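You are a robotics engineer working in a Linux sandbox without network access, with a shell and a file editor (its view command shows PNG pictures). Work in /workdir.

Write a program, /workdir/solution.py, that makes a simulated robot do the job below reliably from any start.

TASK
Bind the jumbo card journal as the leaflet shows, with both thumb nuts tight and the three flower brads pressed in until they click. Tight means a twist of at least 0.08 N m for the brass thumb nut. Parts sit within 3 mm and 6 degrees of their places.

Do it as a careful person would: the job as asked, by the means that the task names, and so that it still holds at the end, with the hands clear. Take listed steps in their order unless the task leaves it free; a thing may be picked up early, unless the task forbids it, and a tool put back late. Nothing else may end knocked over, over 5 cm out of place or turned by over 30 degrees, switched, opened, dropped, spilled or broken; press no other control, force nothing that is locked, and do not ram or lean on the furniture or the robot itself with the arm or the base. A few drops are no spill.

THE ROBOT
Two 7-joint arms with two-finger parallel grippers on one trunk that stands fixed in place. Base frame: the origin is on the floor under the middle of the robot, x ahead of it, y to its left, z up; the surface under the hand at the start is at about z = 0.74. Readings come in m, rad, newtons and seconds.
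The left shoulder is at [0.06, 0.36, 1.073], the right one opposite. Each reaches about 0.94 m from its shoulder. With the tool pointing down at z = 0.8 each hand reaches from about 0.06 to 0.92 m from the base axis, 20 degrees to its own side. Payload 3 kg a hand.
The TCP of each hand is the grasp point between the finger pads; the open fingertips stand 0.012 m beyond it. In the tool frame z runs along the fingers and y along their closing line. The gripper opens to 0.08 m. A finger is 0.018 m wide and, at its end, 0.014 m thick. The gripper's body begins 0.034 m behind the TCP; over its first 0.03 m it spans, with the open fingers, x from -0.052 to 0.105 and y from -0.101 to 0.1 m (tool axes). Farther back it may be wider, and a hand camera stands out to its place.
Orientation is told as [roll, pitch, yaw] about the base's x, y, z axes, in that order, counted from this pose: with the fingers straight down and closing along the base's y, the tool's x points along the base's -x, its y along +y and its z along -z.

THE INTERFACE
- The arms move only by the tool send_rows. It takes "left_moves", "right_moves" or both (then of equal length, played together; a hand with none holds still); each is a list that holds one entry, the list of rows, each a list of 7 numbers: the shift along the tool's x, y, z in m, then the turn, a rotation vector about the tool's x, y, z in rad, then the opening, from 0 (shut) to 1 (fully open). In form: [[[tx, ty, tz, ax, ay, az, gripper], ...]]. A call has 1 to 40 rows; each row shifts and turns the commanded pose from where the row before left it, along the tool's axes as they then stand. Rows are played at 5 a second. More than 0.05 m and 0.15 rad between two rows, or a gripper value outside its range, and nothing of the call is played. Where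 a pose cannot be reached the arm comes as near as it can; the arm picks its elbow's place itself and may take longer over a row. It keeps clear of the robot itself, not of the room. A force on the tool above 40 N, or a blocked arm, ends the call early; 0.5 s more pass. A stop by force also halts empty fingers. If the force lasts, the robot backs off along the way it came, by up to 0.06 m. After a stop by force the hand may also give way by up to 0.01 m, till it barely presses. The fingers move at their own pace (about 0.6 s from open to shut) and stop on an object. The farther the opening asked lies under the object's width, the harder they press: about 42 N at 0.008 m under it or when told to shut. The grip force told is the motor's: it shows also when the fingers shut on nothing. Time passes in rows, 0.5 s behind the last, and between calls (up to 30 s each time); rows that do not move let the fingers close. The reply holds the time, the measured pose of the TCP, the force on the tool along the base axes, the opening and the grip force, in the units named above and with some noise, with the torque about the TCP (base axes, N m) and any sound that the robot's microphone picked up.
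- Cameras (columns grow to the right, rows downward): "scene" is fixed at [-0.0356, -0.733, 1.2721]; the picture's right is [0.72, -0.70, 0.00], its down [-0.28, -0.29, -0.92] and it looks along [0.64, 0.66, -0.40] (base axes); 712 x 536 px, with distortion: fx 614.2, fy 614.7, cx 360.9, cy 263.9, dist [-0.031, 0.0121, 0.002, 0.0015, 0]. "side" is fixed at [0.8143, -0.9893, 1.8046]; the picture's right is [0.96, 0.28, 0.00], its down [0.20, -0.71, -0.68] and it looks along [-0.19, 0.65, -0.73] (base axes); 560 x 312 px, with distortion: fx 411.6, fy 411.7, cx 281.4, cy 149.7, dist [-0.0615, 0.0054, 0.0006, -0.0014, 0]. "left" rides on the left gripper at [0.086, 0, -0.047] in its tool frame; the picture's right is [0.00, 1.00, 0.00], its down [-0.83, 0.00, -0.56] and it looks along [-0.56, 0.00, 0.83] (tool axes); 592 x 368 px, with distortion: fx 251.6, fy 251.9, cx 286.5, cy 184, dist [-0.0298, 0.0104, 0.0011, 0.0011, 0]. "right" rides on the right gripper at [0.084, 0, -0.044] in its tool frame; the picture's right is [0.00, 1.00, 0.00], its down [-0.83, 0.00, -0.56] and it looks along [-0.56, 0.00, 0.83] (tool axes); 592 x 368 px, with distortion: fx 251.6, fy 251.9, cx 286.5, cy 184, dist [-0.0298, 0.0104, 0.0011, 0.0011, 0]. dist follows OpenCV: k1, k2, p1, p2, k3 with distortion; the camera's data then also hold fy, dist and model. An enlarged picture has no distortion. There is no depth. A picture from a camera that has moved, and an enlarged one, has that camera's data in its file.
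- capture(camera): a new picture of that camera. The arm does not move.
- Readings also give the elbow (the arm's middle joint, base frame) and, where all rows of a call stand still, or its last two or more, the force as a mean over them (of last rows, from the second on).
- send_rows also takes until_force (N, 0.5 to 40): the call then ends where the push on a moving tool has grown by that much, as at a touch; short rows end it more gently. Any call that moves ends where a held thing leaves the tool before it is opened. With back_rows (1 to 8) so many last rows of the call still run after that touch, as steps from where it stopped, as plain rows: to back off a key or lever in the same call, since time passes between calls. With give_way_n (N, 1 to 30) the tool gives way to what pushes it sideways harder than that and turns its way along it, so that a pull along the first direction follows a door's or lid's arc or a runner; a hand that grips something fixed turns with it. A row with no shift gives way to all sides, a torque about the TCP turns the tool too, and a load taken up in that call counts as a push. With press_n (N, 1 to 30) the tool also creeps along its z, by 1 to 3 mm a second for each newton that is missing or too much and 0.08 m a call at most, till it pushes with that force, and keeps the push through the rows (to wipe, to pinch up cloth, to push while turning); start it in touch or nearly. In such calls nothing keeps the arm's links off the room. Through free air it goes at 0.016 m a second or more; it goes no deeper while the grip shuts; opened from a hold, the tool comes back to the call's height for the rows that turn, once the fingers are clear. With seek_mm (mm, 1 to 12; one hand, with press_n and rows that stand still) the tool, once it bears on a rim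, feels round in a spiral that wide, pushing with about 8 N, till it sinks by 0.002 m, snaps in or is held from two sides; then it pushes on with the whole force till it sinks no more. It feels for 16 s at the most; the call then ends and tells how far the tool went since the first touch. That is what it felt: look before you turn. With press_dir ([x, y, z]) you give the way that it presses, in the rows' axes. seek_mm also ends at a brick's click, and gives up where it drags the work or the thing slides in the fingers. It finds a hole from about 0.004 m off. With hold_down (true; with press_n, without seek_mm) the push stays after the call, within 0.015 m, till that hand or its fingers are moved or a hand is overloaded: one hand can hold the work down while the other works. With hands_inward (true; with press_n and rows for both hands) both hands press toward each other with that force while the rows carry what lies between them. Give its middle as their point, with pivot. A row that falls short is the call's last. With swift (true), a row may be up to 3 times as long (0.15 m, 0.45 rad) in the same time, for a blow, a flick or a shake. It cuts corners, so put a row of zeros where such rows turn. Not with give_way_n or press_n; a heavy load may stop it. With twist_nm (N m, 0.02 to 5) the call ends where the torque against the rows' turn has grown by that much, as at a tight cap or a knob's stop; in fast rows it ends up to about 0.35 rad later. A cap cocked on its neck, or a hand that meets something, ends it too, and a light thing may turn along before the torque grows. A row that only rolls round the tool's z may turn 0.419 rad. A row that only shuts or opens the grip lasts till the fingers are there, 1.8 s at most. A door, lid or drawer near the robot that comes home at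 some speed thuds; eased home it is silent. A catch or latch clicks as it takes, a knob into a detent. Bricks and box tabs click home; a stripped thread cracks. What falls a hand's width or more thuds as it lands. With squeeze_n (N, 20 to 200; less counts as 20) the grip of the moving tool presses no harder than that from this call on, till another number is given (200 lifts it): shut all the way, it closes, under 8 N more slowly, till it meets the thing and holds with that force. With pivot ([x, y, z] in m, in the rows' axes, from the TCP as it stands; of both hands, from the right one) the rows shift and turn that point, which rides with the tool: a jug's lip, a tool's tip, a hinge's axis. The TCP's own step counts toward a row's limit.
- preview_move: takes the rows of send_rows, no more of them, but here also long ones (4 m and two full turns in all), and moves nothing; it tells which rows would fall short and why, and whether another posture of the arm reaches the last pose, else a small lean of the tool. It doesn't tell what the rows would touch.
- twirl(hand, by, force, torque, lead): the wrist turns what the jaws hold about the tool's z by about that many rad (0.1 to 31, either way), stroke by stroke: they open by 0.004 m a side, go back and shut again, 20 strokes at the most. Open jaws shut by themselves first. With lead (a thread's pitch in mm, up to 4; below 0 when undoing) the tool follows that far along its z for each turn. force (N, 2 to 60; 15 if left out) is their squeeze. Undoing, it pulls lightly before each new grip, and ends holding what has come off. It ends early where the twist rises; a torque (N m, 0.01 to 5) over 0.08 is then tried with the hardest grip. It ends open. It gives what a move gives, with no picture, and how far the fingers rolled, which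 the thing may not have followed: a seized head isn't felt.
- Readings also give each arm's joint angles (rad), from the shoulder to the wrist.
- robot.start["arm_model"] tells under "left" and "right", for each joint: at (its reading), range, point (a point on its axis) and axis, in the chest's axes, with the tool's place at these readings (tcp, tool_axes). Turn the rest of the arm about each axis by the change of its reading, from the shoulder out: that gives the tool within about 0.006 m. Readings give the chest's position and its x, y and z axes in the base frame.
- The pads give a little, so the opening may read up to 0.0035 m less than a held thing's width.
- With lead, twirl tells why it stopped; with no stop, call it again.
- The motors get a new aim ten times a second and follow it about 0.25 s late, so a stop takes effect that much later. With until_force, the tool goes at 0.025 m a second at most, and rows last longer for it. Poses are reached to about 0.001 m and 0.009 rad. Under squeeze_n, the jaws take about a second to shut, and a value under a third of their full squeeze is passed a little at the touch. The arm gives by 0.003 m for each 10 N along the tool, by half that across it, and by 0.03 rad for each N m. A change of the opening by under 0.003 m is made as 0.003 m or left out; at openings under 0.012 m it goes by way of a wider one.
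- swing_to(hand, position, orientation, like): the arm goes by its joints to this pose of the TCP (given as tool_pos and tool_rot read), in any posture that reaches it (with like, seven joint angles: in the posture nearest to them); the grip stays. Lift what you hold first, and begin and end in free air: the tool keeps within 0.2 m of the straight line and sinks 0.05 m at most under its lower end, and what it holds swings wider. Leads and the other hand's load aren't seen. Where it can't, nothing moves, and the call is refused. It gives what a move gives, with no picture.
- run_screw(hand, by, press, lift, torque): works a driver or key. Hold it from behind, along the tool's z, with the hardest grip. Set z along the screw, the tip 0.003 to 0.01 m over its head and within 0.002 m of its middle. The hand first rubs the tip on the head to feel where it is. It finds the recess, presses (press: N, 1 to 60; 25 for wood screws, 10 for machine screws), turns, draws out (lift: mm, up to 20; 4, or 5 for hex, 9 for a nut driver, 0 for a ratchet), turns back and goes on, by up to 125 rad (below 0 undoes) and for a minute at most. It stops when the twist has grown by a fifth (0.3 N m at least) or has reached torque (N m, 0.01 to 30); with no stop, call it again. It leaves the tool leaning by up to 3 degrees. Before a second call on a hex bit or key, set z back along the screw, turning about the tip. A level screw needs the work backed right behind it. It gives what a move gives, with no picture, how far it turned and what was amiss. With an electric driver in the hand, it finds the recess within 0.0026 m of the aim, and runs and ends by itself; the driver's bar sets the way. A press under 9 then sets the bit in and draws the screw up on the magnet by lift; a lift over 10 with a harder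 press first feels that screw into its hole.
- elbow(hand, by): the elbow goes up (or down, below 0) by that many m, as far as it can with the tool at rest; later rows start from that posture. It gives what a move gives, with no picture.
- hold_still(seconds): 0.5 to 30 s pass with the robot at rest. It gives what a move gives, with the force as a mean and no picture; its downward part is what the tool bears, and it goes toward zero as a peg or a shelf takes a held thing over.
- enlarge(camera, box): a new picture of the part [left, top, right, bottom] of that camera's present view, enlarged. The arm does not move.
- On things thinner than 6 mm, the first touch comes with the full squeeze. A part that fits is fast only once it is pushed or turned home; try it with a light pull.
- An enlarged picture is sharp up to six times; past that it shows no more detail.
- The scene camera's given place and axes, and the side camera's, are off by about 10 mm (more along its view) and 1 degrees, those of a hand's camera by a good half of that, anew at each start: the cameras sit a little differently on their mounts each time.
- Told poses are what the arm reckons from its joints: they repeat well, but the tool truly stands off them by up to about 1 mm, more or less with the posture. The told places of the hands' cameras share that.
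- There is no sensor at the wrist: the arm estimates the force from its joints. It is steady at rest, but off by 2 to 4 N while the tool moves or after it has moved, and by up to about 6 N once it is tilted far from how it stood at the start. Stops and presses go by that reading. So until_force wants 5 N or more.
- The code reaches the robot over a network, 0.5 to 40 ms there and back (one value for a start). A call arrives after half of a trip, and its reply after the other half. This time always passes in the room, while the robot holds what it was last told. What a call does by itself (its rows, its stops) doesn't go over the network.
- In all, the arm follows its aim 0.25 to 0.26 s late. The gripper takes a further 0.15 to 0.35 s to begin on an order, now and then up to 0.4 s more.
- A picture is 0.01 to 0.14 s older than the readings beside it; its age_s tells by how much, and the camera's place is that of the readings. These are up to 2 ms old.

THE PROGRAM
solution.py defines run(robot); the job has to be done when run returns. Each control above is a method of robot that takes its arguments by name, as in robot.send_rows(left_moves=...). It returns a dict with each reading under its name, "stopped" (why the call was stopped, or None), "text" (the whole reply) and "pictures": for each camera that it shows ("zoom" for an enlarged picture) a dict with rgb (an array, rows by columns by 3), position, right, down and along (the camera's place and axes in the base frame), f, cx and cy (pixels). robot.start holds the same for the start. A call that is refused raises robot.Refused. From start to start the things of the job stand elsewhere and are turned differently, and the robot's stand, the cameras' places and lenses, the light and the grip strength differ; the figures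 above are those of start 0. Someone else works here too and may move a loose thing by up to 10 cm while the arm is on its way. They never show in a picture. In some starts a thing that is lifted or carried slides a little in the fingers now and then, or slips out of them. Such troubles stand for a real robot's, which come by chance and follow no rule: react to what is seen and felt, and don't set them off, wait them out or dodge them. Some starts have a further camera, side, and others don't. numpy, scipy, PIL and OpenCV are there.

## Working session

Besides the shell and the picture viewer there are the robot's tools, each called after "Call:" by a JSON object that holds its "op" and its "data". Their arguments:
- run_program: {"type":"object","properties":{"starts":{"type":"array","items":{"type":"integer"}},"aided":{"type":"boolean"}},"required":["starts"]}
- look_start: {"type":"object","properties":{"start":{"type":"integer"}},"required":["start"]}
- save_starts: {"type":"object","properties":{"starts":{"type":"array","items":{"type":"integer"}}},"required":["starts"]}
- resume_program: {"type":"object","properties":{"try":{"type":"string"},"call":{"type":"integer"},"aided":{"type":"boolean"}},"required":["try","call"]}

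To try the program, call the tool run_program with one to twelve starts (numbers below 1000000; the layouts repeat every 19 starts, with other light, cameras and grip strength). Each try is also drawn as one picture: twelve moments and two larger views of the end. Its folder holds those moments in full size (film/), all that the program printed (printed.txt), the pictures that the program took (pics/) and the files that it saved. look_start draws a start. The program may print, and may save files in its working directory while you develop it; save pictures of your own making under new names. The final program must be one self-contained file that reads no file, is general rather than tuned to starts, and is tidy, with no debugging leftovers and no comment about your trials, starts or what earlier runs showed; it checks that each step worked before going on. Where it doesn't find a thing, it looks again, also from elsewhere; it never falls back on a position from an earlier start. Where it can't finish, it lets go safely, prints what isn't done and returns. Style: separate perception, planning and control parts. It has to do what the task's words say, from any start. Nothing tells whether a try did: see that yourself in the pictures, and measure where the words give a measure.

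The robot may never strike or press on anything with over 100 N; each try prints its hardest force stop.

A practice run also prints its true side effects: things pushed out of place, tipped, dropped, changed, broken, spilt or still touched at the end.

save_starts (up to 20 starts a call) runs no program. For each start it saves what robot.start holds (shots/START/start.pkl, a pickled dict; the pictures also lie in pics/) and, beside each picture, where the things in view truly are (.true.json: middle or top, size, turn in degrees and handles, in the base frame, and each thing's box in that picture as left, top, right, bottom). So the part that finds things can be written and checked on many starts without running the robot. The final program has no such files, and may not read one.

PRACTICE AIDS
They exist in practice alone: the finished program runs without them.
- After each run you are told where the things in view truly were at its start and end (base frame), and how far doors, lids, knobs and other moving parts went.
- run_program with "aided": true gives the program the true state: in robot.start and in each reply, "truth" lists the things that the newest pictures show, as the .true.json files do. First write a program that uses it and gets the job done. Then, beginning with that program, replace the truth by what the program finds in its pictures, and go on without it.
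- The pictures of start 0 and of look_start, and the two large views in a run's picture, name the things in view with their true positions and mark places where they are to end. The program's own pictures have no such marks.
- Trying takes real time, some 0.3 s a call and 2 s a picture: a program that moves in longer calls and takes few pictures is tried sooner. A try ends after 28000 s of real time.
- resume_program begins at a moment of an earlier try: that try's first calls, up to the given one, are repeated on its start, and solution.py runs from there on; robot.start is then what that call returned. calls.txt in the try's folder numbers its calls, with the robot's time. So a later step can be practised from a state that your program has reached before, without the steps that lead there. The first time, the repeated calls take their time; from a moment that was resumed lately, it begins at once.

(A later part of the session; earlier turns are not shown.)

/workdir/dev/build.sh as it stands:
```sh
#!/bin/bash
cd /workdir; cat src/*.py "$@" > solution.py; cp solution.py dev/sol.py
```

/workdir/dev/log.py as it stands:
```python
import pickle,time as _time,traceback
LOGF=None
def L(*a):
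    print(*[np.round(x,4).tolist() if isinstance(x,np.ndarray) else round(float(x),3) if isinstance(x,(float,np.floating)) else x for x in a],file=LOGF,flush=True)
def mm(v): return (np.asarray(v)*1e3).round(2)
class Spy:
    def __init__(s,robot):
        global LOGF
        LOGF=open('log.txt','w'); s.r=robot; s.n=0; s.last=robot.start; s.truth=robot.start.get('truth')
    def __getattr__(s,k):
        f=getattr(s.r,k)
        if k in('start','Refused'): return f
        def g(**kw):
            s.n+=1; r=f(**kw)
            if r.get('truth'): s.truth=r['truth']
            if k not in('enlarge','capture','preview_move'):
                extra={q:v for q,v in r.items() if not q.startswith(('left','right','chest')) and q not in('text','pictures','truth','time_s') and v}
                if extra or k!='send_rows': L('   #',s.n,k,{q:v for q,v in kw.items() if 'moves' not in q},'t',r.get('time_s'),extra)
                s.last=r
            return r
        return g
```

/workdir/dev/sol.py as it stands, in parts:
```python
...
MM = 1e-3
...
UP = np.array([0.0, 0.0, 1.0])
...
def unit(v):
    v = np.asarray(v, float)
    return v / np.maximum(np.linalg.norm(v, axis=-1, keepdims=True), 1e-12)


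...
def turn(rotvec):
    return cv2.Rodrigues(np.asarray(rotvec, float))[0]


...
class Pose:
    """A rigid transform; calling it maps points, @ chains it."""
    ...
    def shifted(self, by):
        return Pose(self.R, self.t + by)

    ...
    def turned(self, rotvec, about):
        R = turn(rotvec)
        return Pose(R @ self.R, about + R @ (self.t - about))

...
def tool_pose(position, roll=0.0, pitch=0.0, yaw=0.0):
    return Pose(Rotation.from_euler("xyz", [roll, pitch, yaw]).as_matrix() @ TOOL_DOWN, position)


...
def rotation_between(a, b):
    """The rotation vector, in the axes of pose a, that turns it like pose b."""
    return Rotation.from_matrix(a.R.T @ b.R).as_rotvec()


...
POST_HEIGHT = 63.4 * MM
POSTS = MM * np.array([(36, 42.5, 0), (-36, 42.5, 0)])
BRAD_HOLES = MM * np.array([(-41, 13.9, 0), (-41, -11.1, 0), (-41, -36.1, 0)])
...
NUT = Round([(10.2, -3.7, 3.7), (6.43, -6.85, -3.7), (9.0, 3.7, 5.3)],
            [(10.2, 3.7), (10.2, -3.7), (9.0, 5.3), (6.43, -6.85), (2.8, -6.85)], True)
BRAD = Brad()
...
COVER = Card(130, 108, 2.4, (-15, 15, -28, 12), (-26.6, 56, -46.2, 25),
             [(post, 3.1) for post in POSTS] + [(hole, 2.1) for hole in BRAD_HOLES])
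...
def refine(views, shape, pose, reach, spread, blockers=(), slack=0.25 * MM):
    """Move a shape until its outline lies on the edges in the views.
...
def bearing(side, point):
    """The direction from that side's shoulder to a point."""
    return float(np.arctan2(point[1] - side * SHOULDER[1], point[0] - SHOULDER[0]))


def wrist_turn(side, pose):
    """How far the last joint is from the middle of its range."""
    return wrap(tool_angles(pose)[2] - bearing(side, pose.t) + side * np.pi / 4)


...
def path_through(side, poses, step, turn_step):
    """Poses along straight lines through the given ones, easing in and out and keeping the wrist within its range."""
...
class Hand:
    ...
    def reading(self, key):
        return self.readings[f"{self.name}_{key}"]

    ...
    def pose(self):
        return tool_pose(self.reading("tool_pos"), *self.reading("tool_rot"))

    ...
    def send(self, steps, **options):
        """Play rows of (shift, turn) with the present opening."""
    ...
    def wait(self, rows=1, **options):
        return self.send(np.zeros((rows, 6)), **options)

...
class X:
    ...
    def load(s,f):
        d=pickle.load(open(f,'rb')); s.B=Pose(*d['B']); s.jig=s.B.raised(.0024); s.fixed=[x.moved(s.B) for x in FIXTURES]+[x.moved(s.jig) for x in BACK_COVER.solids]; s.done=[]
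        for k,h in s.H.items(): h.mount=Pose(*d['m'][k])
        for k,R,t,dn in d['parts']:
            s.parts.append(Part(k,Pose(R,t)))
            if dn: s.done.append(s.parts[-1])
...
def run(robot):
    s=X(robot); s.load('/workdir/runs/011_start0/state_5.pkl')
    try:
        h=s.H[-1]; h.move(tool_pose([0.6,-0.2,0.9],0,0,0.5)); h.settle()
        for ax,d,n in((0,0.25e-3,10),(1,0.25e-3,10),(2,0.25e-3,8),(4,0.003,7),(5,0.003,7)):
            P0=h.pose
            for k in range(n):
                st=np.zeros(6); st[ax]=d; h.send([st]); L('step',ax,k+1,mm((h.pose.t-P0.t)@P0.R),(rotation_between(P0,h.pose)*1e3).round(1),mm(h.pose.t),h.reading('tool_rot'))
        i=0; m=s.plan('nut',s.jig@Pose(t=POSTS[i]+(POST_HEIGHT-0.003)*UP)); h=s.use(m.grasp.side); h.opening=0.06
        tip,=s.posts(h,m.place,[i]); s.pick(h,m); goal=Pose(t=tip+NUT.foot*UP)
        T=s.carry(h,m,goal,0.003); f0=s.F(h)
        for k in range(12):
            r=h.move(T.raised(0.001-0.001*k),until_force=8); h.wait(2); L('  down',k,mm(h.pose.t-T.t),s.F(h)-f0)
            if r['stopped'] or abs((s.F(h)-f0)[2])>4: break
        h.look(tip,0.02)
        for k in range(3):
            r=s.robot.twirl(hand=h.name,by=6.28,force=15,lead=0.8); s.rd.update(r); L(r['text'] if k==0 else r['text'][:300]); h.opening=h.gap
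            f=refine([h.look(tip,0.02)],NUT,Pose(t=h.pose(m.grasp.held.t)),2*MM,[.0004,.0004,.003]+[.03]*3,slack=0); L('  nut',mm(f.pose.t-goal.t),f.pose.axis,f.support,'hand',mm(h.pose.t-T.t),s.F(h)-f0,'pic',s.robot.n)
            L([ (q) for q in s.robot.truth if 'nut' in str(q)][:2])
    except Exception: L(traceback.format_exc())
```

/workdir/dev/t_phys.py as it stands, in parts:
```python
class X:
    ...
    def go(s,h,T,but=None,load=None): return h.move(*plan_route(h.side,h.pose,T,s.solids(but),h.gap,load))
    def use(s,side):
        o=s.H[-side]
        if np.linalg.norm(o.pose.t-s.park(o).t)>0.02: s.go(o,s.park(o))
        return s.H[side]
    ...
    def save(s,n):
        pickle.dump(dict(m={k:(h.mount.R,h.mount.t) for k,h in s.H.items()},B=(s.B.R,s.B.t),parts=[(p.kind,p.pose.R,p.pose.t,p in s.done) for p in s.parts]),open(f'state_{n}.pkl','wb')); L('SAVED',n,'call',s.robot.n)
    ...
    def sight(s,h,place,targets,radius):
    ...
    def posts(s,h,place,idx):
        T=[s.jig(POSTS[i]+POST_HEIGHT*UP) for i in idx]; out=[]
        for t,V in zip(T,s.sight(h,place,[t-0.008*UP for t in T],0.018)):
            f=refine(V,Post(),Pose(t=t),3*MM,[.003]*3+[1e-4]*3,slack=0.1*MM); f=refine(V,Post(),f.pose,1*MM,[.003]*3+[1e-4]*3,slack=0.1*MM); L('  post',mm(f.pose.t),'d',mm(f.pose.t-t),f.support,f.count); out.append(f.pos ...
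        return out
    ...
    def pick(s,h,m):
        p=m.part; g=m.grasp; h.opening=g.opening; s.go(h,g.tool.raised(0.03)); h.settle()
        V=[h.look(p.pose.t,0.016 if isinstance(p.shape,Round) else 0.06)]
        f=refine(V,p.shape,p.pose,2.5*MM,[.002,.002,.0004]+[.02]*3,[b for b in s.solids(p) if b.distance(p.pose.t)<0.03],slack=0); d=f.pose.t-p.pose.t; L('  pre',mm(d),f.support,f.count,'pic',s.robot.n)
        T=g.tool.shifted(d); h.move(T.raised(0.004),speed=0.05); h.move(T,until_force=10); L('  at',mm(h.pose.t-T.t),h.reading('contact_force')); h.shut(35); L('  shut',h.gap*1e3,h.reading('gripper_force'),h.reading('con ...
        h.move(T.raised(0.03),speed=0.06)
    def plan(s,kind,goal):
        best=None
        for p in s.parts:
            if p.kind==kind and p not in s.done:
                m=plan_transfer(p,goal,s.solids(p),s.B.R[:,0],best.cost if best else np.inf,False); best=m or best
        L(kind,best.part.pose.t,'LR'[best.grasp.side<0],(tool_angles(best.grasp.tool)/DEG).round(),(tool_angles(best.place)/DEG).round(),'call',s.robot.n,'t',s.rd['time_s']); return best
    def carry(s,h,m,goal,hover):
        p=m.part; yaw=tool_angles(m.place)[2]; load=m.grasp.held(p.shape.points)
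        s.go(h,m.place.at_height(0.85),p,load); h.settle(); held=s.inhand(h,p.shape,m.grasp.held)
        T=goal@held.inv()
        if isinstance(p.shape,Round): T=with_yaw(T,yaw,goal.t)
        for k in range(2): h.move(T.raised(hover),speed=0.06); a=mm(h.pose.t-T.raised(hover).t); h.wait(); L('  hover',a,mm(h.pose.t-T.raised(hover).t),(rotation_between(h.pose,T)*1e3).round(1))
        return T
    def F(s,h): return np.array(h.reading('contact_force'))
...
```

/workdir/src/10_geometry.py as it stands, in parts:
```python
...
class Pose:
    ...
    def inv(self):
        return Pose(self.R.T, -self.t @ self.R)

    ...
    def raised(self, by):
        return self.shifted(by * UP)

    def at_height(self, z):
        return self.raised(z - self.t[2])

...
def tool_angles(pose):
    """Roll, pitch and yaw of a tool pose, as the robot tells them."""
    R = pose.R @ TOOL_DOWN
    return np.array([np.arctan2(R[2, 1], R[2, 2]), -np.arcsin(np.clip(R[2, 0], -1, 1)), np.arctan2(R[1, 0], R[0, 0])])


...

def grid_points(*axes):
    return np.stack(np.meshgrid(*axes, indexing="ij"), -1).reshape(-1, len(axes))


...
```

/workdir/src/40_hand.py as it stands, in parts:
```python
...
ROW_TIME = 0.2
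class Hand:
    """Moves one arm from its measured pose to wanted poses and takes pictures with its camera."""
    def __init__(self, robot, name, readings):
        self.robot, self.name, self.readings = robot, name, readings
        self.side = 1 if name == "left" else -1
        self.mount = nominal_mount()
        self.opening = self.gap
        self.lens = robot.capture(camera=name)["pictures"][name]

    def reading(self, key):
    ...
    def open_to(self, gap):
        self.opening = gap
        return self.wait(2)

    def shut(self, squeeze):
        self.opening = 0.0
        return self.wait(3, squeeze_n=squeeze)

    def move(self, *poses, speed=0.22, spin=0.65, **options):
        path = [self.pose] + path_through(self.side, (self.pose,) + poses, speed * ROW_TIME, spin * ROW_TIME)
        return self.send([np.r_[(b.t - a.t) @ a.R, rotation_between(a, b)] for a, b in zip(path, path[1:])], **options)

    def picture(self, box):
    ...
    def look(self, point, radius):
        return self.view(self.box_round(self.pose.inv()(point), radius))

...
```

```bash
cd /workdir && cat runs/012_start0/log.txt | cut -c1-900; tail -5 runs/012_start0/calls.txt
```

```text
step 0 1 [0.0, -0.0, -0.1] [0.0, 0.0, 0.0] [599.6, -199.2, 900.1] [-0.004, 0.004, 0.498]
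step 0 2 [0.0, 0.0, 0.0] [0.0, 0.0, 0.0] [599.6, -199.2, 900.0] [-0.004, 0.004, 0.498]
step 0 3 [0.91, -0.42, -0.09] [0.0, 0.0, 0.0] [599.0, -200.0, 900.1] [-0.004, 0.004, 0.498]
step 0 4 [0.86, -0.33, -0.1] [0.0, 0.0, 0.0] [599.0, -199.9, 900.1] [-0.004, 0.004, 0.498]
step 0 5 [0.95, -0.28, 0.0] [0.0, 0.0, 0.0] [598.9, -199.9, 900.0] [-0.004, 0.004, 0.498]
step 0 6 [0.86, -0.33, -0.1] [0.0, 0.0, 0.0] [599.0, -199.9, 900.1] [-0.004, 0.004, 0.498]
step 0 7 [0.86, -0.33, -0.1] [0.0, 0.0, 0.0] [599.0, -199.9, 900.1] [-0.004, 0.004, 0.498]
step 0 8 [0.95, -0.28, -0.1] [0.0, 0.0, 0.0] [598.9, -199.9, 900.1] [-0.004, 0.004, 0.498]
step 0 9 [1.95, -0.65, -0.19] [0.0, 0.0, 0.0] [598.2, -200.7, 900.2] [-0.004, 0.004, 0.498]
step 0 10 [1.9, -0.56, -0.19] [0.0, 0.0, 0.0] [598.2, -200.6, 900.2] [-0.004, 0.004, 0.498]
step 1 1 [0.0, 0.0, 0.0] [0.0, 0.0, 0.0] [598.2, -200.6, 900.2] [-0.004, 0.004, 0.498]
step 1 2 [0.0, 0.0, 0.0] [0.0, 0.0, 0.0] [598.2, -200.6, 900.2] [-0.004, 0.004, 0.498]
step 1 3 [0.32, 1.09, 0.3] [0.0, 0.0, 0.0] [597.4, -199.8, 899.9] [-0.004, 0.004, 0.498]
step 1 4 [0.23, 1.04, 0.2] [0.0, 0.0, 0.0] [597.5, -199.8, 900.0] [-0.004, 0.004, 0.498]
step 1 5 [0.32, 1.09, 0.2] [0.0, 0.0, 0.0] [597.4, -199.8, 900.0] [-0.004, 0.004, 0.498]
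step 1 6 [0.32, 1.09, 0.2] [0.0, 0.0, 0.0] [597.4, -199.8, 900.0] [-0.004, 0.004, 0.498]
step 1 7 [0.32, 1.09, 0.2] [0.0, 0.0, 0.0] [597.4, -199.8, 900.0] [-0.004, 0.004, 0.498]
step 1 8 [0.74, 2.0, 0.19] [0.0, 0.0, 0.0] [596.6, -199.2, 900.0] [-0.004, 0.004, 0.498]
step 1 9 [0.74, 1.99, 0.09] [0.0, 0.0, 0.0] [596.6, -199.2, 900.1] [-0.004, 0.004, 0.498]
step 1 10 [0.65, 1.95, 0.09] [0.0, 0.0, 0.0] [596.7, -199.2, 900.1] [-0.004, 0.004, 0.498]
step 2 1 [0.09, 0.05, 0.0] [0.0, 0.0, 0.0] [596.6, -199.2, 900.1] [-0.004, 0.004, 0.498]
step 2 2 [0.09, 0.05, 0.0] [0.0, 0.0, 0.0] [596.6, -199.2, 900.1] [-0.004, 0.004, 0.498]
step 2 3 [-1.04, 0.24, 0.89] [0.0, 0.0, 0.0] [597.5, -198.5, 899.2] [-0.004, 0.004, 0.498]
step 2 4 [-0.95, 0.28, 0.9] [0.0, 0.0, 0.0] [597.4, -198.5, 899.2] [-0.004, 0.004, 0.498]
step 2 5 [-1.04, 0.24, 0.89] [0.0, 0.0, 0.0] [597.5, -198.5, 899.2] [-0.004, 0.004, 0.498]
step 2 6 [-1.04, 0.24, 0.89] [0.0, 0.0, 0.0] [597.5, -198.5, 899.2] [-0.004, 0.004, 0.498]
step 2 7 [-1.04, 0.24, 0.89] [0.0, 0.0, 0.0] [597.5, -198.5, 899.2] [-0.004, 0.004, 0.498]
step 2 8 [-0.92, 0.43, 2.19] [0.0, 0.0, 0.0] [597.3, -198.4, 897.9] [-0.004, 0.004, 0.498]
step 4 1 [0.0, 0.0, 0.0] [0.0, 0.0, 0.0] [597.3, -198.4, 897.9] [-0.004, 0.004, 0.498]
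step 4 2 [0.0, 0.0, 0.0] [0.0, 0.0, 0.0] [597.3, -198.4, 897.9] [-0.004, 0.004, 0.498]
step 4 3 [0.74, -0.51, -0.5] [3.0, 8.0, 1.0] [596.9, -199.2, 898.4] [-0.007, 0.012, 0.497]
step 4 4 [0.6, -0.47, -0.4] [1.0, 8.0, 1.0] [597.0, -199.1, 898.3] [-0.005, 0.012, 0.497]
step 4 5 [0.6, -0.47, -0.5] [1.0, 8.0, 1.0] [597.0, -199.1, 898.4] [-0.005, 0.012, 0.497]
step 4 6 [0.6, -0.47, -0.5] [1.0, 8.0, 1.0] [597.0, -199.1, 898.4] [-0.005, 0.012, 0.497]
step 4 7 [0.6, -0.47, -0.4] [5.0, 15.0, 0.9] [597.0, -199.1, 898.3] [-0.009, 0.019, 0.497]
step 5 1 [0.0, -0.0, -0.1] [0.0, 0.0, 0.0] [597.0, -199.1, 898.4] [-0.009, 0.019, 0.497]
step 5 2 [-0.14, 0.26, -0.21] [-6.1, 2.0, 5.0] [597.0, -198.8, 898.5] [-0.003, 0.021, 0.492]
step 5 3 [-0.09, 0.17, -0.3] [-6.1, 2.0, 5.0] [597.0, -198.9, 898.6] [-0.003, 0.021, 0.492]
step 5 4 [-0.09, 0.17, -0.3] [-5.3, 2.1, 13.0] [597.0, -198.9, 898.6] [-0.004, 0.021, 0.484]
step 5 5 [-0.09, 0.17, -0.3] [-5.3, 2.1, 13.0] [597.0, -198.9, 898.6] [-0.004, 0.021, 0.484]
step 5 6 [-0.09, 0.17, -0.3] [-5.3, 2.1, 13.0] [597.0, -198.9, 898.6] [-0.004, 0.021, 0.484]
step 5 7 [-0.09, 0.17, -0.3] [-6.4, 2.1, 22.0] [597.0, -198.9, 898.6] [-0.003, 0.021, 0.475]
nut [0.7, -0.3693, 0.7566] R [-0.0, 0.0, 45.0] [-0.0, 0.0, 28.0] call 47 t 725.4
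  post [750.38, 11.82, 815.91] d [-0.62, -0.68, 0.11] 0.635 216
  pre [0.07, 0.4, -0.17] 0.974 103 pic 61
  at [-0.49, 0.1, -0.3] [0.0, 0.6, 0.4]
  shut 19.5 33.2 [-1.0, -2.8, 0.0]
  inhand [-0.82, -0.02, 6.36] d [-0.82, -0.02, -0.39] rot [-0.0, 0.1, 0.0] 0.99 78 gap 19.5 pic 68
  hover [0.14, 0.15, 0.28] [0.04, 0.15, 0.08] [-1.3, -4.1, -7.4]
  hover [0.14, 0.05, 0.08] [0.04, 0.15, -0.02] [-1.4, -4.1, 0.6]
  down 0 [0.04, 0.35, 0.68] [-0.3, -0.1, -0.6]
  down 1 [0.04, 0.35, 0.68] [-0.2, 0.1, -0.7]
  down 2 [0.24, -0.95, -0.92] [1.0, 1.2, 1.2]
  down 3 [0.14, 0.15, -2.62] [-1.4, 0.9, -1.9]
  down 4 [0.14, 0.05, -2.72] [-0.7, 0.7, -0.4]
  down 5 [0.14, 0.05, -3.92] [0.9, 1.6, 0.0]
  down 6 [-0.16, -0.05, -3.92] [2.7, 3.7, -0.4]
   # 87 send_rows {'until_force': 8} t 763.8 {'stopped': "stopped in row 1 (right hand): the force on the tool changed by as much as was asked; the commanded pose now lies on the row's line, as far along as the tool got", 'stopped in row 1 (right hand)': "the force on the tool changed by as much as was asked; the commanded pose now lies on the row's line, as far along as the tool got"}
  down 7 [-0.16, 0.25, -4.02] [1.9, 1.0, 1.3]
   # 90 twirl {'hand': 'right', 'by': 6.28, 'force': 15, 'lead': 0.8} t 800.7 {'fingers rolled': 6.283, 'strokes': 5}
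time_s: 800.7
left_tool_pos: [0.4501, 0.5005, 0.9993]
left_tool_rot: [-0.004, -0.002, 0.298]
left_contact_force: [-0.3, -0.9, -2.6]
left_mean force: [-0.27, -0.92, -2.55]
left_wrist_torque: [0.01, -0.02, -0.01]
left_finger_gap: 0.04
left_gripper_force: 0.2
left_joint angles: [0.171, -0.347, -0.52, 2.595, -0.22, 0.862, 0.12]
left_elbow: [0.027, 0.4069, 1.3939]
right_tool_pos: [0.7504, 0.012, 0.8239]
right_tool_rot: [-0.012, 0.011, 0.515]
right_contact_force: [-2.7, -1.3, -0.9]
right_mean force: [-2.14, -1.36, -0.42]
right_wrist_torque: [0.1, -0.33, -0.03]
right_finger_gap: 0.031
right_gripper_force: 0.0
right_joint angles: [0.421, 1.121, 0.141, 0.937, -0.157, 1.101, 0.042]
right_elbow: [0.3471, -0.2191, 1.1372]
chest position: [-0.0002, 0.0, 1.0729]
chest axes: [[1.0, 0.0, 0.0], [0.0, 1.0, 0.0], [0.0, 0.0, 1.0]]
fingers rolled: 6.283
strokes: 5
  nut [0.12, 0.03, -4.41] [0.0036, 0.0011, 1.0] 0.916 hand [0.74, 0.55, -5.22] [-1.6, 0.3, -0.4] pic 91
[{'name': 'brass thumb nut', 'centre': [0.813, -0.364, 0.757], 'size': [0.021, 0.021, 0.013], 'yaw': 95.0, 'tilt': 0, 'foot_top_z': [0.75, 0.763]}]
   # 92 twirl {'hand': 'right', 'by': 6.28, 'force': 15, 'lead': 0.8} t 830.6 {'fingers rolled': 6.283, 'strokes': 4}
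time_s: 830.6
left_tool_pos: [0.4501, 0.5005, 0.9993]
left_tool_rot: [-0.004, -0.002, 0.298]
left_contact_force: [0.4, -1.1, 0.4]
left_mean force: [0.32, -1.16, 0.48]
left_wrist_torque: [0.14, -0.05, 0.02]
left_finger_gap: 0.04
left_gripper_force: 0.1
left_joint angles: [0.171, -0.347, -0.52, 2.595,
  nut [0.41, 0.13, -5.31] [0.0023, 0.0015, 1.0] 0.922 hand [1.04, 0.75, -5.82] [-0.6, 1.8, -1.4] pic 93
[{'name': 'brass thumb nut', 'centre': [0.813, -0.364, 0.757], 'size': [0.021, 0.021, 0.013], 'yaw': 95.0, 'tilt': 0, 'foot_top_z': [0.75, 0.763]}]
   # 94 twirl {'hand': 'right', 'by': 6.28, 'force': 15, 'lead': 0.8} t 859.8 {'fingers rolled': 6.283, 'strokes': 4}
time_s: 859.8
left_tool_pos: [0.4501, 0.5005, 0.9993]
left_tool_rot: [-0.004, -0.002, 0.298]
left_contact_force: [0.6, 0.0, -2.1]
left_mean force: [0.59, 0.03, -2.07]
left_wrist_torque: [0.05, 0.07, 0.04]
left_finger_gap: 0.04
left_gripper_force: 0.0
left_joint angles: [0.171, -0.347, -0.52, 2.595, 
  nut [0.25, -0.28, -5.63] [0.0051, 0.0034, 1.0] 0.909 hand [1.24, -0.35, -6.12] [-0.4, 1.4, -3.0] pic 95
[{'name': 'brass thumb nut', 'centre': [0.813, -0.364, 0.757], 'size': [0.021, 0.021, 0.013], 'yaw': 95.0, 'tilt': 0, 'foot_top_z': [0.75, 0.763]}]
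760 800.7 s enlarge
761 830.6 s twirl
762 830.6 s enlarge
763 859.8 s twirl
764 859.8 s enlarge
```

```bash
cd /workdir && cat > dev/t_run3.py <<'E'
def run(robot):
    s=X(robot)
    try:
        h=s.H[-1]; rng=np.random.default_rng(0); D=[]
        cmd=h.pose
        def goto(T,tag,n=1):
            nonlocal cmd
            rows=[]; a=cmd
            for k in range(1,n+1):
                b=Pose(cmd.R@turn(rotation_between(cmd,T)*k/n),cmd.t+(T.t-cmd.t)*k/n); rows.append(np.r_[(b.t-a.t)@a.R,rotation_between(a,b)]); a=b
            h.send(rows); cmd=T; D.append((tag,T.t,h.pose.t,rotation_between(T,h.pose),h.reading('joint angles')))
        T0=tool_pose([0.6,-0.2,0.9],0,0,0.5); goto(T0,'init',10); h.wait(3)
        for k in range(90): goto(T0.shifted(rng.uniform(-.003,.003,3)),'r')
        for k in range(12): goto(T0.shifted(0.004*unit(rng.normal(size=3))),'a'); goto(T0,'b')
        for k in range(12): goto(T0.turned(0.03*unit(rng.normal(size=3)),T0.t),'c'); goto(T0,'d')
        pickle.dump(D,open('D.pkl','wb'))
    except Exception: L(traceback.format_exc())
E
dev/build.sh dev/log.py dev/t_phys.py dev/t_run3.py
```

```text
(no output)
```

Call:
{"op": "run_program", "data": {"starts": [0], "aided": true}}

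```text
start 0: the program ran to its end; ended at 102 s after 142 calls; force stops 0; side effects: none; picture: runs/013_start0/film.png
truly, at the start (base frame, m): brown spacer bead middle [0.685, -0.13, 0.754], turned -90.0 degrees; brown spacer bead middle [0.57, -0.091, 0.754], turned -130.0 degrees; green fern page middle [0.549, 0.11, 0.753], turned -78.0 degrees; white spacer bead middle [0.685, -0.214, 0.754], turned -90.0 degrees; white spacer bead middle [0.605, -0.029, 0.754], turned -178.0 degrees; pink aster page middle [0.787, 0.25, 0.755], turned -90.0 degrees; brown spacer bead middle [0.871, -0.413, 0.744], turned 63.0 degrees; brown spacer bead middle [0.523, -0.102, 0.744], turned 71.0 degrees; yellow daisy page middle [0.572, 0.282, 0.755], turned 83.0 degrees; white spacer bead middle [0.685, -0.172, 0.754], turned -90.0 degrees; white spacer bead middle [0.467, -0.059, 0.744], turned -45.0 degrees; blue finch page middle [0.787, 0.115, 0.755], turned -90.0 degrees; brown spacer bead middle [0.464, -0.167, 0.744], turned 93.0 degrees; brown spacer bead middle [0.487, -0.24, 0.744], turned 51.0 degrees; front cover middle [0.787, -0.18, 0.764], turned -90.0 degrees; brass thumb nut middle [0.813, -0.364, 0.757], turned 95.0 degrees
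truly, at the end (base frame, m): brown spacer bead middle [0.685, -0.13, 0.754], turned -90.0 degrees; brown spacer bead middle [0.57, -0.091, 0.754], turned -130.0 degrees; green fern page middle [0.549, 0.11, 0.753], turned -78.0 degrees; white spacer bead middle [0.685, -0.214, 0.754], turned -90.0 degrees; white spacer bead middle [0.605, -0.029, 0.754], turned -178.0 degrees; pink aster page middle [0.787, 0.25, 0.755], turned -90.0 degrees; brown spacer bead middle [0.871, -0.413, 0.744], turned 63.0 degrees; brown spacer bead middle [0.523, -0.102, 0.744], turned 71.0 degrees; yellow daisy page middle [0.572, 0.282, 0.755], turned 83.0 degrees; white spacer bead middle [0.685, -0.172, 0.754], turned -90.0 degrees; white spacer bead middle [0.467, -0.059, 0.744], turned -45.0 degrees; blue finch page middle [0.787, 0.115, 0.755], turned -90.0 degrees; brown spacer bead middle [0.464, -0.167, 0.744], turned 93.0 degrees; brown spacer bead middle [0.487, -0.24, 0.744], turned 51.0 degrees; front cover middle [0.787, -0.18, 0.764], turned -90.0 degrees; brass thumb nut middle [0.813, -0.364, 0.757], turned 95.0 degrees
```

```bash
cd /workdir && cat runs/013_start0/log.txt | head; python3 - <<'E'
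import pickle,numpy as np
np.set_printoptions(suppress=True,precision=1,linewidth=150)
D=pickle.load(open('runs/013_start0/D.pkl','rb'))
t0=D[0][1]; prev=t0
for i,(tag,c,m,r,j) in enumerate(D):
    if i<25 or (i>90 and tag in 'bd'): print(tag,(c-t0)*1e3,(m-t0)*1e3,'err',(m-c)*1e3,'step %.1f'%(np.linalg.norm(c-prev)*1e3),r*1e3)
    prev=c
E=np.array([(m-c)*1e3 for tag,c,m,r,j in D if tag=='r']); print(E.mean(0),E.std(0).round(2).tolist())
M=np.array([(m-t0)*1e3 for tag,c,m,r,j in D if tag=='r'])
import itertools
g=np.arange(-1.6,1.61,0.03); K=np.stack(np.meshgrid(g,g,g[g>=0],indexing='ij'),-1).reshape(-1,3); K=K[np.linalg.norm(K,axis=1)>0.4]
A=np.concatenate([np.abs(np.exp(2j*np.pi*k@M.T).mean(1)) for k in np.array_split(K,40)])
np.set_printoptions(precision=2)
for _ in range(6):
    i=A.argmax(); print(K[i],np.linalg.norm(K[i]).round(2),A[i].round(2)); A[np.linalg.norm(K-K[i],axis=1)<0.2]=0
E
```

```text
init [0. 0. 0.] [-0.5  0.5  0.3] err [-0.5  0.5  0.3] step 0.0 [-2.  2.  4.]
r [ 0.8 -1.4 -2.8] [ 0.9 -0.8 -2.6] err [0.1 0.6 0.2] step 3.2 [-3.  2.  6.]
r [-2.9  1.9  2.5] [-2.9  1.7  1.5] err [ 0.  -0.2 -1. ] step 7.2 [-2.  2.  6.]
r [0.6 1.4 0.3] [0.4 1.4 0.3] err [-0.2  0.   0. ] step 4.2 [-3.  2.  6.]
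r [ 2.6  1.9 -3. ] [ 2.7  1.8 -3.9] err [ 0.1 -0.1 -0.9] step 3.8 [-3.  3.  6.]
r [ 2.1 -2.8  1.4] [ 2.1 -2.9  1. ] err [-0.  -0.1 -0.4] step 6.4 [-3.  2.  6.]
r [-1.9  2.2  0.2] [-1.5  2.  -0.2] err [ 0.4 -0.2 -0.4] step 6.5 [-2.  2.  6.]
r [-1.2 -0.5 -2.8] [-1.4 -0.5 -2.4] err [-0.2 -0.   0.4] step 4.1 [-3.  2.  6.]
r [-2.3  1.   0.9] [-2.7  1.   0.2] err [-0.4 -0.  -0.7] step 4.1 [-3.  2.  6.]
r [ 0.7 -0.7  3. ] [ 0.8 -0.8  3.1] err [ 0.1 -0.1  0.1] step 4.0 [-3.  3.  6.]
r [2.9 1.1 0.9] [2.4 1.1 0.8] err [-0.5 -0.  -0.1] step 3.5 [-3.  2.  6.]
r [ 1.1 -0.7 -2.2] [ 1.  -0.3 -2.3] err [-0.1  0.4 -0.1] step 4.0 [-3.  2.  6.]
r [ 1.3  0.2 -1.1] [ 1.8  0.3 -1.1] err [0.5 0.1 0. ] step 1.3 [-3.  2.  6.]
r [-0.1  2.3  2.6] [-0.2  1.9  2.2] err [-0.1 -0.4 -0.4] step 4.6 [-3.  2.  6.]
r [-0.9  0.4 -1.1] [-0.8  0.4 -1. ] err [ 0.1 -0.   0.1] step 4.2 [-3.  2.  6.]
r [ 0.6 -1.  -0.7] [ 0.6 -0.7 -1.1] err [ 0.   0.3 -0.4] step 2.0 [-3.  2.  6.]
r [ 2.3 -1.6  0.7] [ 2.  -2.2  0. ] err [-0.3 -0.6 -0.7] step 2.4 [-3.  2.  6.]
r [-2.5  2.   1.7] [-2.3  2.   1. ] err [ 0.2  0.  -0.7] step 6.1 [-2.  2.  6.]
r [-1.6  2.3 -2.6] [-1.6  1.7 -2.9] err [-0.  -0.6 -0.3] step 4.5 [-3.  2.  6.]
r [-1.  -2.1 -0.3] [-0.8 -2.  -0.7] err [ 0.2  0.1 -0.4] step 5.0 [-3.  2.  6.]
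r [ 1.8 -1.6 -2.7] [ 1.6 -1.7 -3.2] err [-0.2 -0.1 -0.5] step 3.7 [-3.  2.  6.]
r [-0.6 -1.8 -2.5] [ 0.2 -1.8 -3. ] err [ 0.8  0.  -0.5] step 2.4 [-3.  2.  6.]
r [ 0.5 -1.2  1. ] [ 0.7 -1.   0.3] err [ 0.2  0.2 -0.7] step 3.7 [-3.  2.  6.]
r [-1.8  2.7 -0.8] [-2.   2.7 -1. ] err [-0.2  0.  -0.2] step 4.8 [-2.  2.  6.]
r [-2.4  0.8  2.6] [-2.8  0.5  2.2] err [-0.4 -0.3 -0.4] step 3.9 [-3.  2.  6.]
b [0. 0. 0.] [-0.1  0.3  0.9] err [-0.1  0.3  0.9] step 4.0 [-2.  2.  6.]
b [0. 0. 0.] [-0.3  0.2  0.8] err [-0.3  0.2  0.8] step 4.0 [-3.  2.  6.]
b [0. 0. 0.] [ 0.2  0.2 -0.1] err [ 0.2  0.2 -0.1] step 4.0 [-3.  2.  6.]
b [0. 0. 0.] [-0.8  0.2  0.5] err [-0.8  0.2  0.5] step 4.0 [-3.  2.  6.]
b [0. 0. 0.] [-0.2  0.1  0.8] err [-0.2  0.1  0.8] step 4.0 [-2.  2.  6.]
b [0. 0. 0.] [ 0.  -0.2  0.4] err [ 0.  -0.2  0.4] step 4.0 [-2.  2.  6.]
b [0. 0. 0.] [0.  0.1 0.1] err [0.  0.1 0.1] step 4.0 [-2.  2.  6.]
b [0. 0. 0.] [0.2 0.  0.3] err [0.2 0.  0.3] step 4.0 [-3.  2.  6.]
b [0. 0. 0.] [0.4 0.  0.4] err [0.4 0.  0.4] step 4.0 [-3.  2.  6.]
b [0. 0. 0.] [-0.1  0.  -0.1] err [-0.1  0.  -0.1] step 4.0 [-3.  2.  6.]
b [0. 0. 0.] [-0.3  0.   0.8] err [-0.3  0.   0.8] step 4.0 [-2.  2.  6.]
b [0. 0. 0.] [-0.4  0.1  1. ] err [-0.4  0.1  1. ] step 4.0 [-3.  2.  6.]
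d [0. 0. 0.] [-0.4  0.1  1. ] err [-0.4  0.1  1. ] step 0.0 [-4.  2.  2.]
d [0. 0. 0.] [-0.2  0.6  0.7] err [-0.2  0.6  0.7] step 0.0 [-2. -4.  1.]
d [0. 0. 0.] [-0.2  0.2  0.5] err [-0.2  0.2  0.5] step 0.0 [5. 0. 2.]
d [0. 0. 0.] [-0.1  0.5  0.9] err [-0.1  0.5  0.9] step 0.0 [ 0.  0. -1.]
d [0. 0. 0.] [-0.6  0.1  0.8] err [-0.6  0.1  0.8] step 0.0 [ 0.  4. -1.]
d [0. 0. 0.] [-0.1  0.6  0.5] err [-0.1  0.6  0.5] step 0.0 [ 4. -2.  4.]
d [0. 0. 0.] [-0.2  0.2  0.5] err [-0.2  0.2  0.5] step 0.0 [-3.  2.  6.]
d [0. 0. 0.] [0.  0.2 0.7] err [0.  0.2 0.7] step 0.0 [ 5. -2. -1.]
d [0. 0. 0.] [-0.2  0.3  0.6] err [-0.2  0.3  0.6] step 0.0 [ 0.  0. -3.]
d [0. 0. 0.] [-0.2  0.4  0.4] err [-0.2  0.4  0.4] step 0.0 [ 0.  0. -1.]
d [0. 0. 0.] [-0.3  0.1  0.5] err [-0.3  0.1  0.5] step 0.0 [-0. -2. -3.]
d [0. 0. 0.] [-0.2  0.1  0.8] err [-0.2  0.1  0.8] step 0.0 [-0. -2. -1.]
[-0.1  0.1 -0. ] [0.29, 0.3, 0.39]
[ 0.05 -0.76  1.31] 1.52 0.37
[0.14 0.38 0.71] 0.82 0.35
[-0.7   0.44  1.13] 1.4 0.34
[ 0.74 -0.76  0.38] 1.13 0.34
[-1.57  0.38  0.41] 1.67 0.33
[-0.4  -0.07  1.4 ] 1.46 0.33
```

```bash
cd /workdir
python3 - <<'E'
import re
p='/workdir/src/40_hand.py'; s=open(p).read()
s=s.replace('''        self.opening = self.gap
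''','''        self.opening = self.gap
        self.aim, self.aim_checks = self.pose, 0
''')
s=s.replace('''        path = [self.pose] + path_through(self.side, (self.pose,) + poses, speed * ROW_TIME, spin * ROW_TIME)
        return self.send([np.r_[(b.t - a.t) @ a.R, rotation_between(a, b)] for a, b in zip(path, path[1:])], **options)
''','''        return self.follow(path_through(self.side, (self.aim,) + poses, speed * ROW_TIME, spin * ROW_TIME), **options)

    def follow(self, path, **options):
        """Play a row for each pose of the path, and keep track of the pose that the arm is left aiming at."""
        steps = [(a, (b.t - a.t) @ a.R, rotation_between(a, b)) for a, b in zip([self.aim] + path, path)]
        reply = self.send([np.r_[shift, rotvec] for _, shift, rotvec in steps], **options)
        self.aim, pose = path[-1], self.pose
        if reply["stopped"]:
            passed = [a @ Pose(turn(share * rotvec), share * shift) for a, shift, rotvec in steps for share in np.linspace(0, 1, 21)]
            self.aim, self.aim_checks = min(passed, key=lambda aim: separation(aim, pose)), 1
        elif not options:
            self.aim_checks = min(self.aim_checks + 1, 8) if separation(self.aim, pose) < 3 * MM else 1
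            share = 1 / self.aim_checks
            self.aim = self.aim @ Pose(turn(share * rotation_between(self.aim, pose)), share * self.aim.inv()(pose.t))
        return reply

    def twirl(self, **options):
        reply = self.robot.twirl(hand=self.name, **options)
        self.readings.update(reply)
        self.aim, self.aim_checks, self.opening = self.pose, 1, self.gap
        return reply
''')
open(p,'w').write(s)
p='/workdir/src/10_geometry.py'; s=open(p).read()
s=s.replace('''def grid_points(''','''def separation(a, b):
    """How far apart two poses are; a radian counts as a tenth of a metre."""
    return np.linalg.norm(a.t - b.t) + 0.07 * np.linalg.norm(a.R - b.R)


def grid_points(''')
open(p,'w').write(s)
E
cat > dev/t_run2.py <<'E'
def run(robot):
    s=X(robot); s.load('/workdir/runs/011_start0/state_5.pkl')
    def TQ(h): return h.reading('wrist_torque')[2]
    def put(i):
        m=s.plan('nut',s.jig@Pose(t=POSTS[i]+(POST_HEIGHT-0.003)*UP)); h=s.use(m.grasp.side); h.opening=0.06
        tip,=s.posts(h,m.place,[i]); s.pick(h,m); goal=Pose(t=tip+NUT.foot*UP)
        T=s.carry(h,m,goal,0.003); f0=s.F(h); h.move(T.raised(-0.006),until_force=10,speed=0.01); L('  down',mm(h.pose.t-T.t),s.F(h)-f0)
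        m.part.pose=goal.raised(-0.004); s.done.append(m.part); return h,m.part,goal
    def meas(h,p,goal):
        f=refine([h.look(p.pose.t,0.02)],NUT,p.pose,3*MM,[.0002,.0002,.003]+[.02]*3,slack=0); p.pose=goal.at_height(f.pose.t[2]); L('  nut',mm(f.pose.t-goal.t),f.support,'hand',mm(h.pose.t-goal.t),'pic',s.robot.n)
    try:
        h,p,goal=put(0); h.open_to(0.03); yaw=tool_angles(h.pose)[2]
        for k in range(6):
            h.move(tool_pose(p.pose.t+0.0075*UP,0,0,yaw)); r=h.twirl(by=12.56,force=15,lead=0.8,torque=0.15); p.pose=p.pose.raised(-0.0008*r['fingers rolled']/6.28); meas(h,p,goal)
            if r['fingers rolled']<12: L(r['text'].split('chest axes')[1]); break
        h.move(h.aim.at_height(0.86))
        h,p,goal=put(1); mid=bearing(h.side,goal.t)-h.side*np.pi/4; h.open_to(0.03)
        for k in range(16):
            at=lambda a: tool_pose(p.pose.t+(0.0075-0.0008*(2-a)/6.28)*UP,0,0,mid+a)
            h.move(at(2),spin=2.0,swift=True); h.shut(20); h.wait(2); t0=TQ(h); f0=s.F(h)
            r=h.move(at(-2),spin=0.7,twist_nm=0.12); L(' stroke',k,s.rd['time_s'],'gap',h.gap*1e3,'tq',t0,TQ(h),'F',s.F(h)-f0,'yaw',wrist_turn(h.side,h.pose)); h.open_to(0.03); p.pose=p.pose.raised(-0.0004); meas(h,p,goal)
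            if r['stopped'] and goal.t[2]-p.pose.t[2]>0.008: break
        h.move(h.aim.at_height(0.86)); s.save(6)
        cover=[p for p in s.parts if p.kind=='front cover'][0]
        for i in range(3):
            goal=Pose(t=cover.pose(BRAD_HOLES[i])+0.003*UP); m=s.plan('brad',goal); h=s.use(m.grasp.side); h.opening=0.06
            V,=s.sight(h,m.place,[cover.pose(BRAD_HOLES[i])],0.04); f=refine(V,COVER,cover.pose,2*MM,[.002]*3+[.02]*3,slack=0.1*MM); L('  cover',mm(f.pose.t-cover.pose.t),f.pose.axis,f.support,f.count)
            goal=Pose(t=f.pose(BRAD_HOLES[i])+0.003*UP); s.pick(h,m); T=s.carry(h,m,goal,0.009); f0=s.F(h); h.look(goal.t,0.016)
            for z in np.arange(6,-8.1,-1.4):
                r=h.move(T.raised(z*MM),until_force=35); h.wait(2); L('  down',z,mm(h.pose.t-T.t),s.F(h)-f0)
            h.move(T.raised(h.pose.t[2]-T.t[2]),until_force=35); h.look(goal.t,0.016); h.open_to(0.026); h.move(h.aim.at_height(0.85)); m.part.pose=goal; s.done.append(m.part)
            f=refine([h.look(goal.t,0.016)],BRAD,goal,3*MM,[.0003,.0003,.003]+[.03]*3,slack=0); L('  seat',mm(f.pose.t-goal.t),f.pose.axis,f.support,'pic',s.robot.n)
        s.save(7)
        p=[p for p in s.done if p.kind=='nut'][0]; h=s.use(-1); h.opening=0.03; s.go(h,tool_pose(p.pose.t+0.0075*UP,0,0,yaw),p)
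        for tq in (0.15,0.25,0.4,0.6):
            r=h.twirl(by=1.5,force=15,lead=0.8,torque=tq); L(r['text'].split('chest axes')[1][50:]); h.look(p.pose.t,0.02); L([q for q in s.robot.truth if 'nut' in q['name']])
        h.move(h.aim.at_height(0.9))
    except Exception: L(traceback.format_exc())
E
dev/build.sh dev/log.py dev/t_phys.py dev/t_run2.py
```

```text
(no output)
```

Call:
{"op": "resume_program", "data": {"try": "011_start0", "call": 669, "aided": true}}

```text
start 0: the program ran to its end; ended at 1329 s after 328 calls; force stops 0; side effects: none; picture: runs/014_start0/film.png
truly, at the start (base frame, m): brown spacer bead middle [0.685, -0.13, 0.754], turned -90.0 degrees; brown spacer bead middle [0.57, -0.091, 0.754], turned -130.0 degrees; green fern page middle [0.549, 0.11, 0.753], turned -78.0 degrees; white spacer bead middle [0.685, -0.214, 0.754], turned -90.0 degrees; white spacer bead middle [0.605, -0.029, 0.754], turned -178.0 degrees; pink aster page middle [0.787, 0.25, 0.755], turned -90.0 degrees; brown spacer bead middle [0.871, -0.413, 0.744], turned 63.0 degrees; brown spacer bead middle [0.523, -0.102, 0.744], turned 71.0 degrees; yellow daisy page middle [0.572, 0.282, 0.755], turned 83.0 degrees; white spacer bead middle [0.685, -0.172, 0.754], turned -90.0 degrees; white spacer bead middle [0.467, -0.059, 0.744], turned -45.0 degrees; blue finch page middle [0.787, 0.115, 0.755], turned -90.0 degrees; brown spacer bead middle [0.464, -0.167, 0.744], turned 93.0 degrees; brown spacer bead middle [0.487, -0.24, 0.744], turned 51.0 degrees; front cover middle [0.787, -0.18, 0.764], turned -90.0 degrees; brass thumb nut middle [0.813, -0.364, 0.757], turned 95.0 degrees
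truly, at the end (base frame, m): green fern page middle [0.714, -0.031, 0.767], turned -90.0 degrees; pink aster page middle [0.715, -0.029, 0.777], turned -90.0 degrees; yellow daisy page middle [0.716, -0.03, 0.787], turned -90.0 degrees; blue finch page middle [0.716, -0.029, 0.798], turned -90.0 degrees; front cover middle [0.715, -0.03, 0.809], turned -90.0 degrees; brass thumb nut middle [0.679, 0.013, 0.814], turned 89.0 degrees; brass thumb nut middle [0.751, 0.012, 0.814], turned -93.0 degrees; flower brad middle [0.674, -0.066, 0.806], turned 42.0 degrees; flower brad middle [0.674, -0.017, 0.807], turned 175.0 degrees; flower brad middle [0.674, -0.042, 0.807], turned 102.0 degrees; back cover with posts middle [0.715, -0.03, 0.783], turned -90.0 degrees; journal project board middle [0.715, -0.03, 0.75], turned -90.0 degrees; journal leaflet middle [0.985, -0.03, 0.873], turned -90.0 degrees
```

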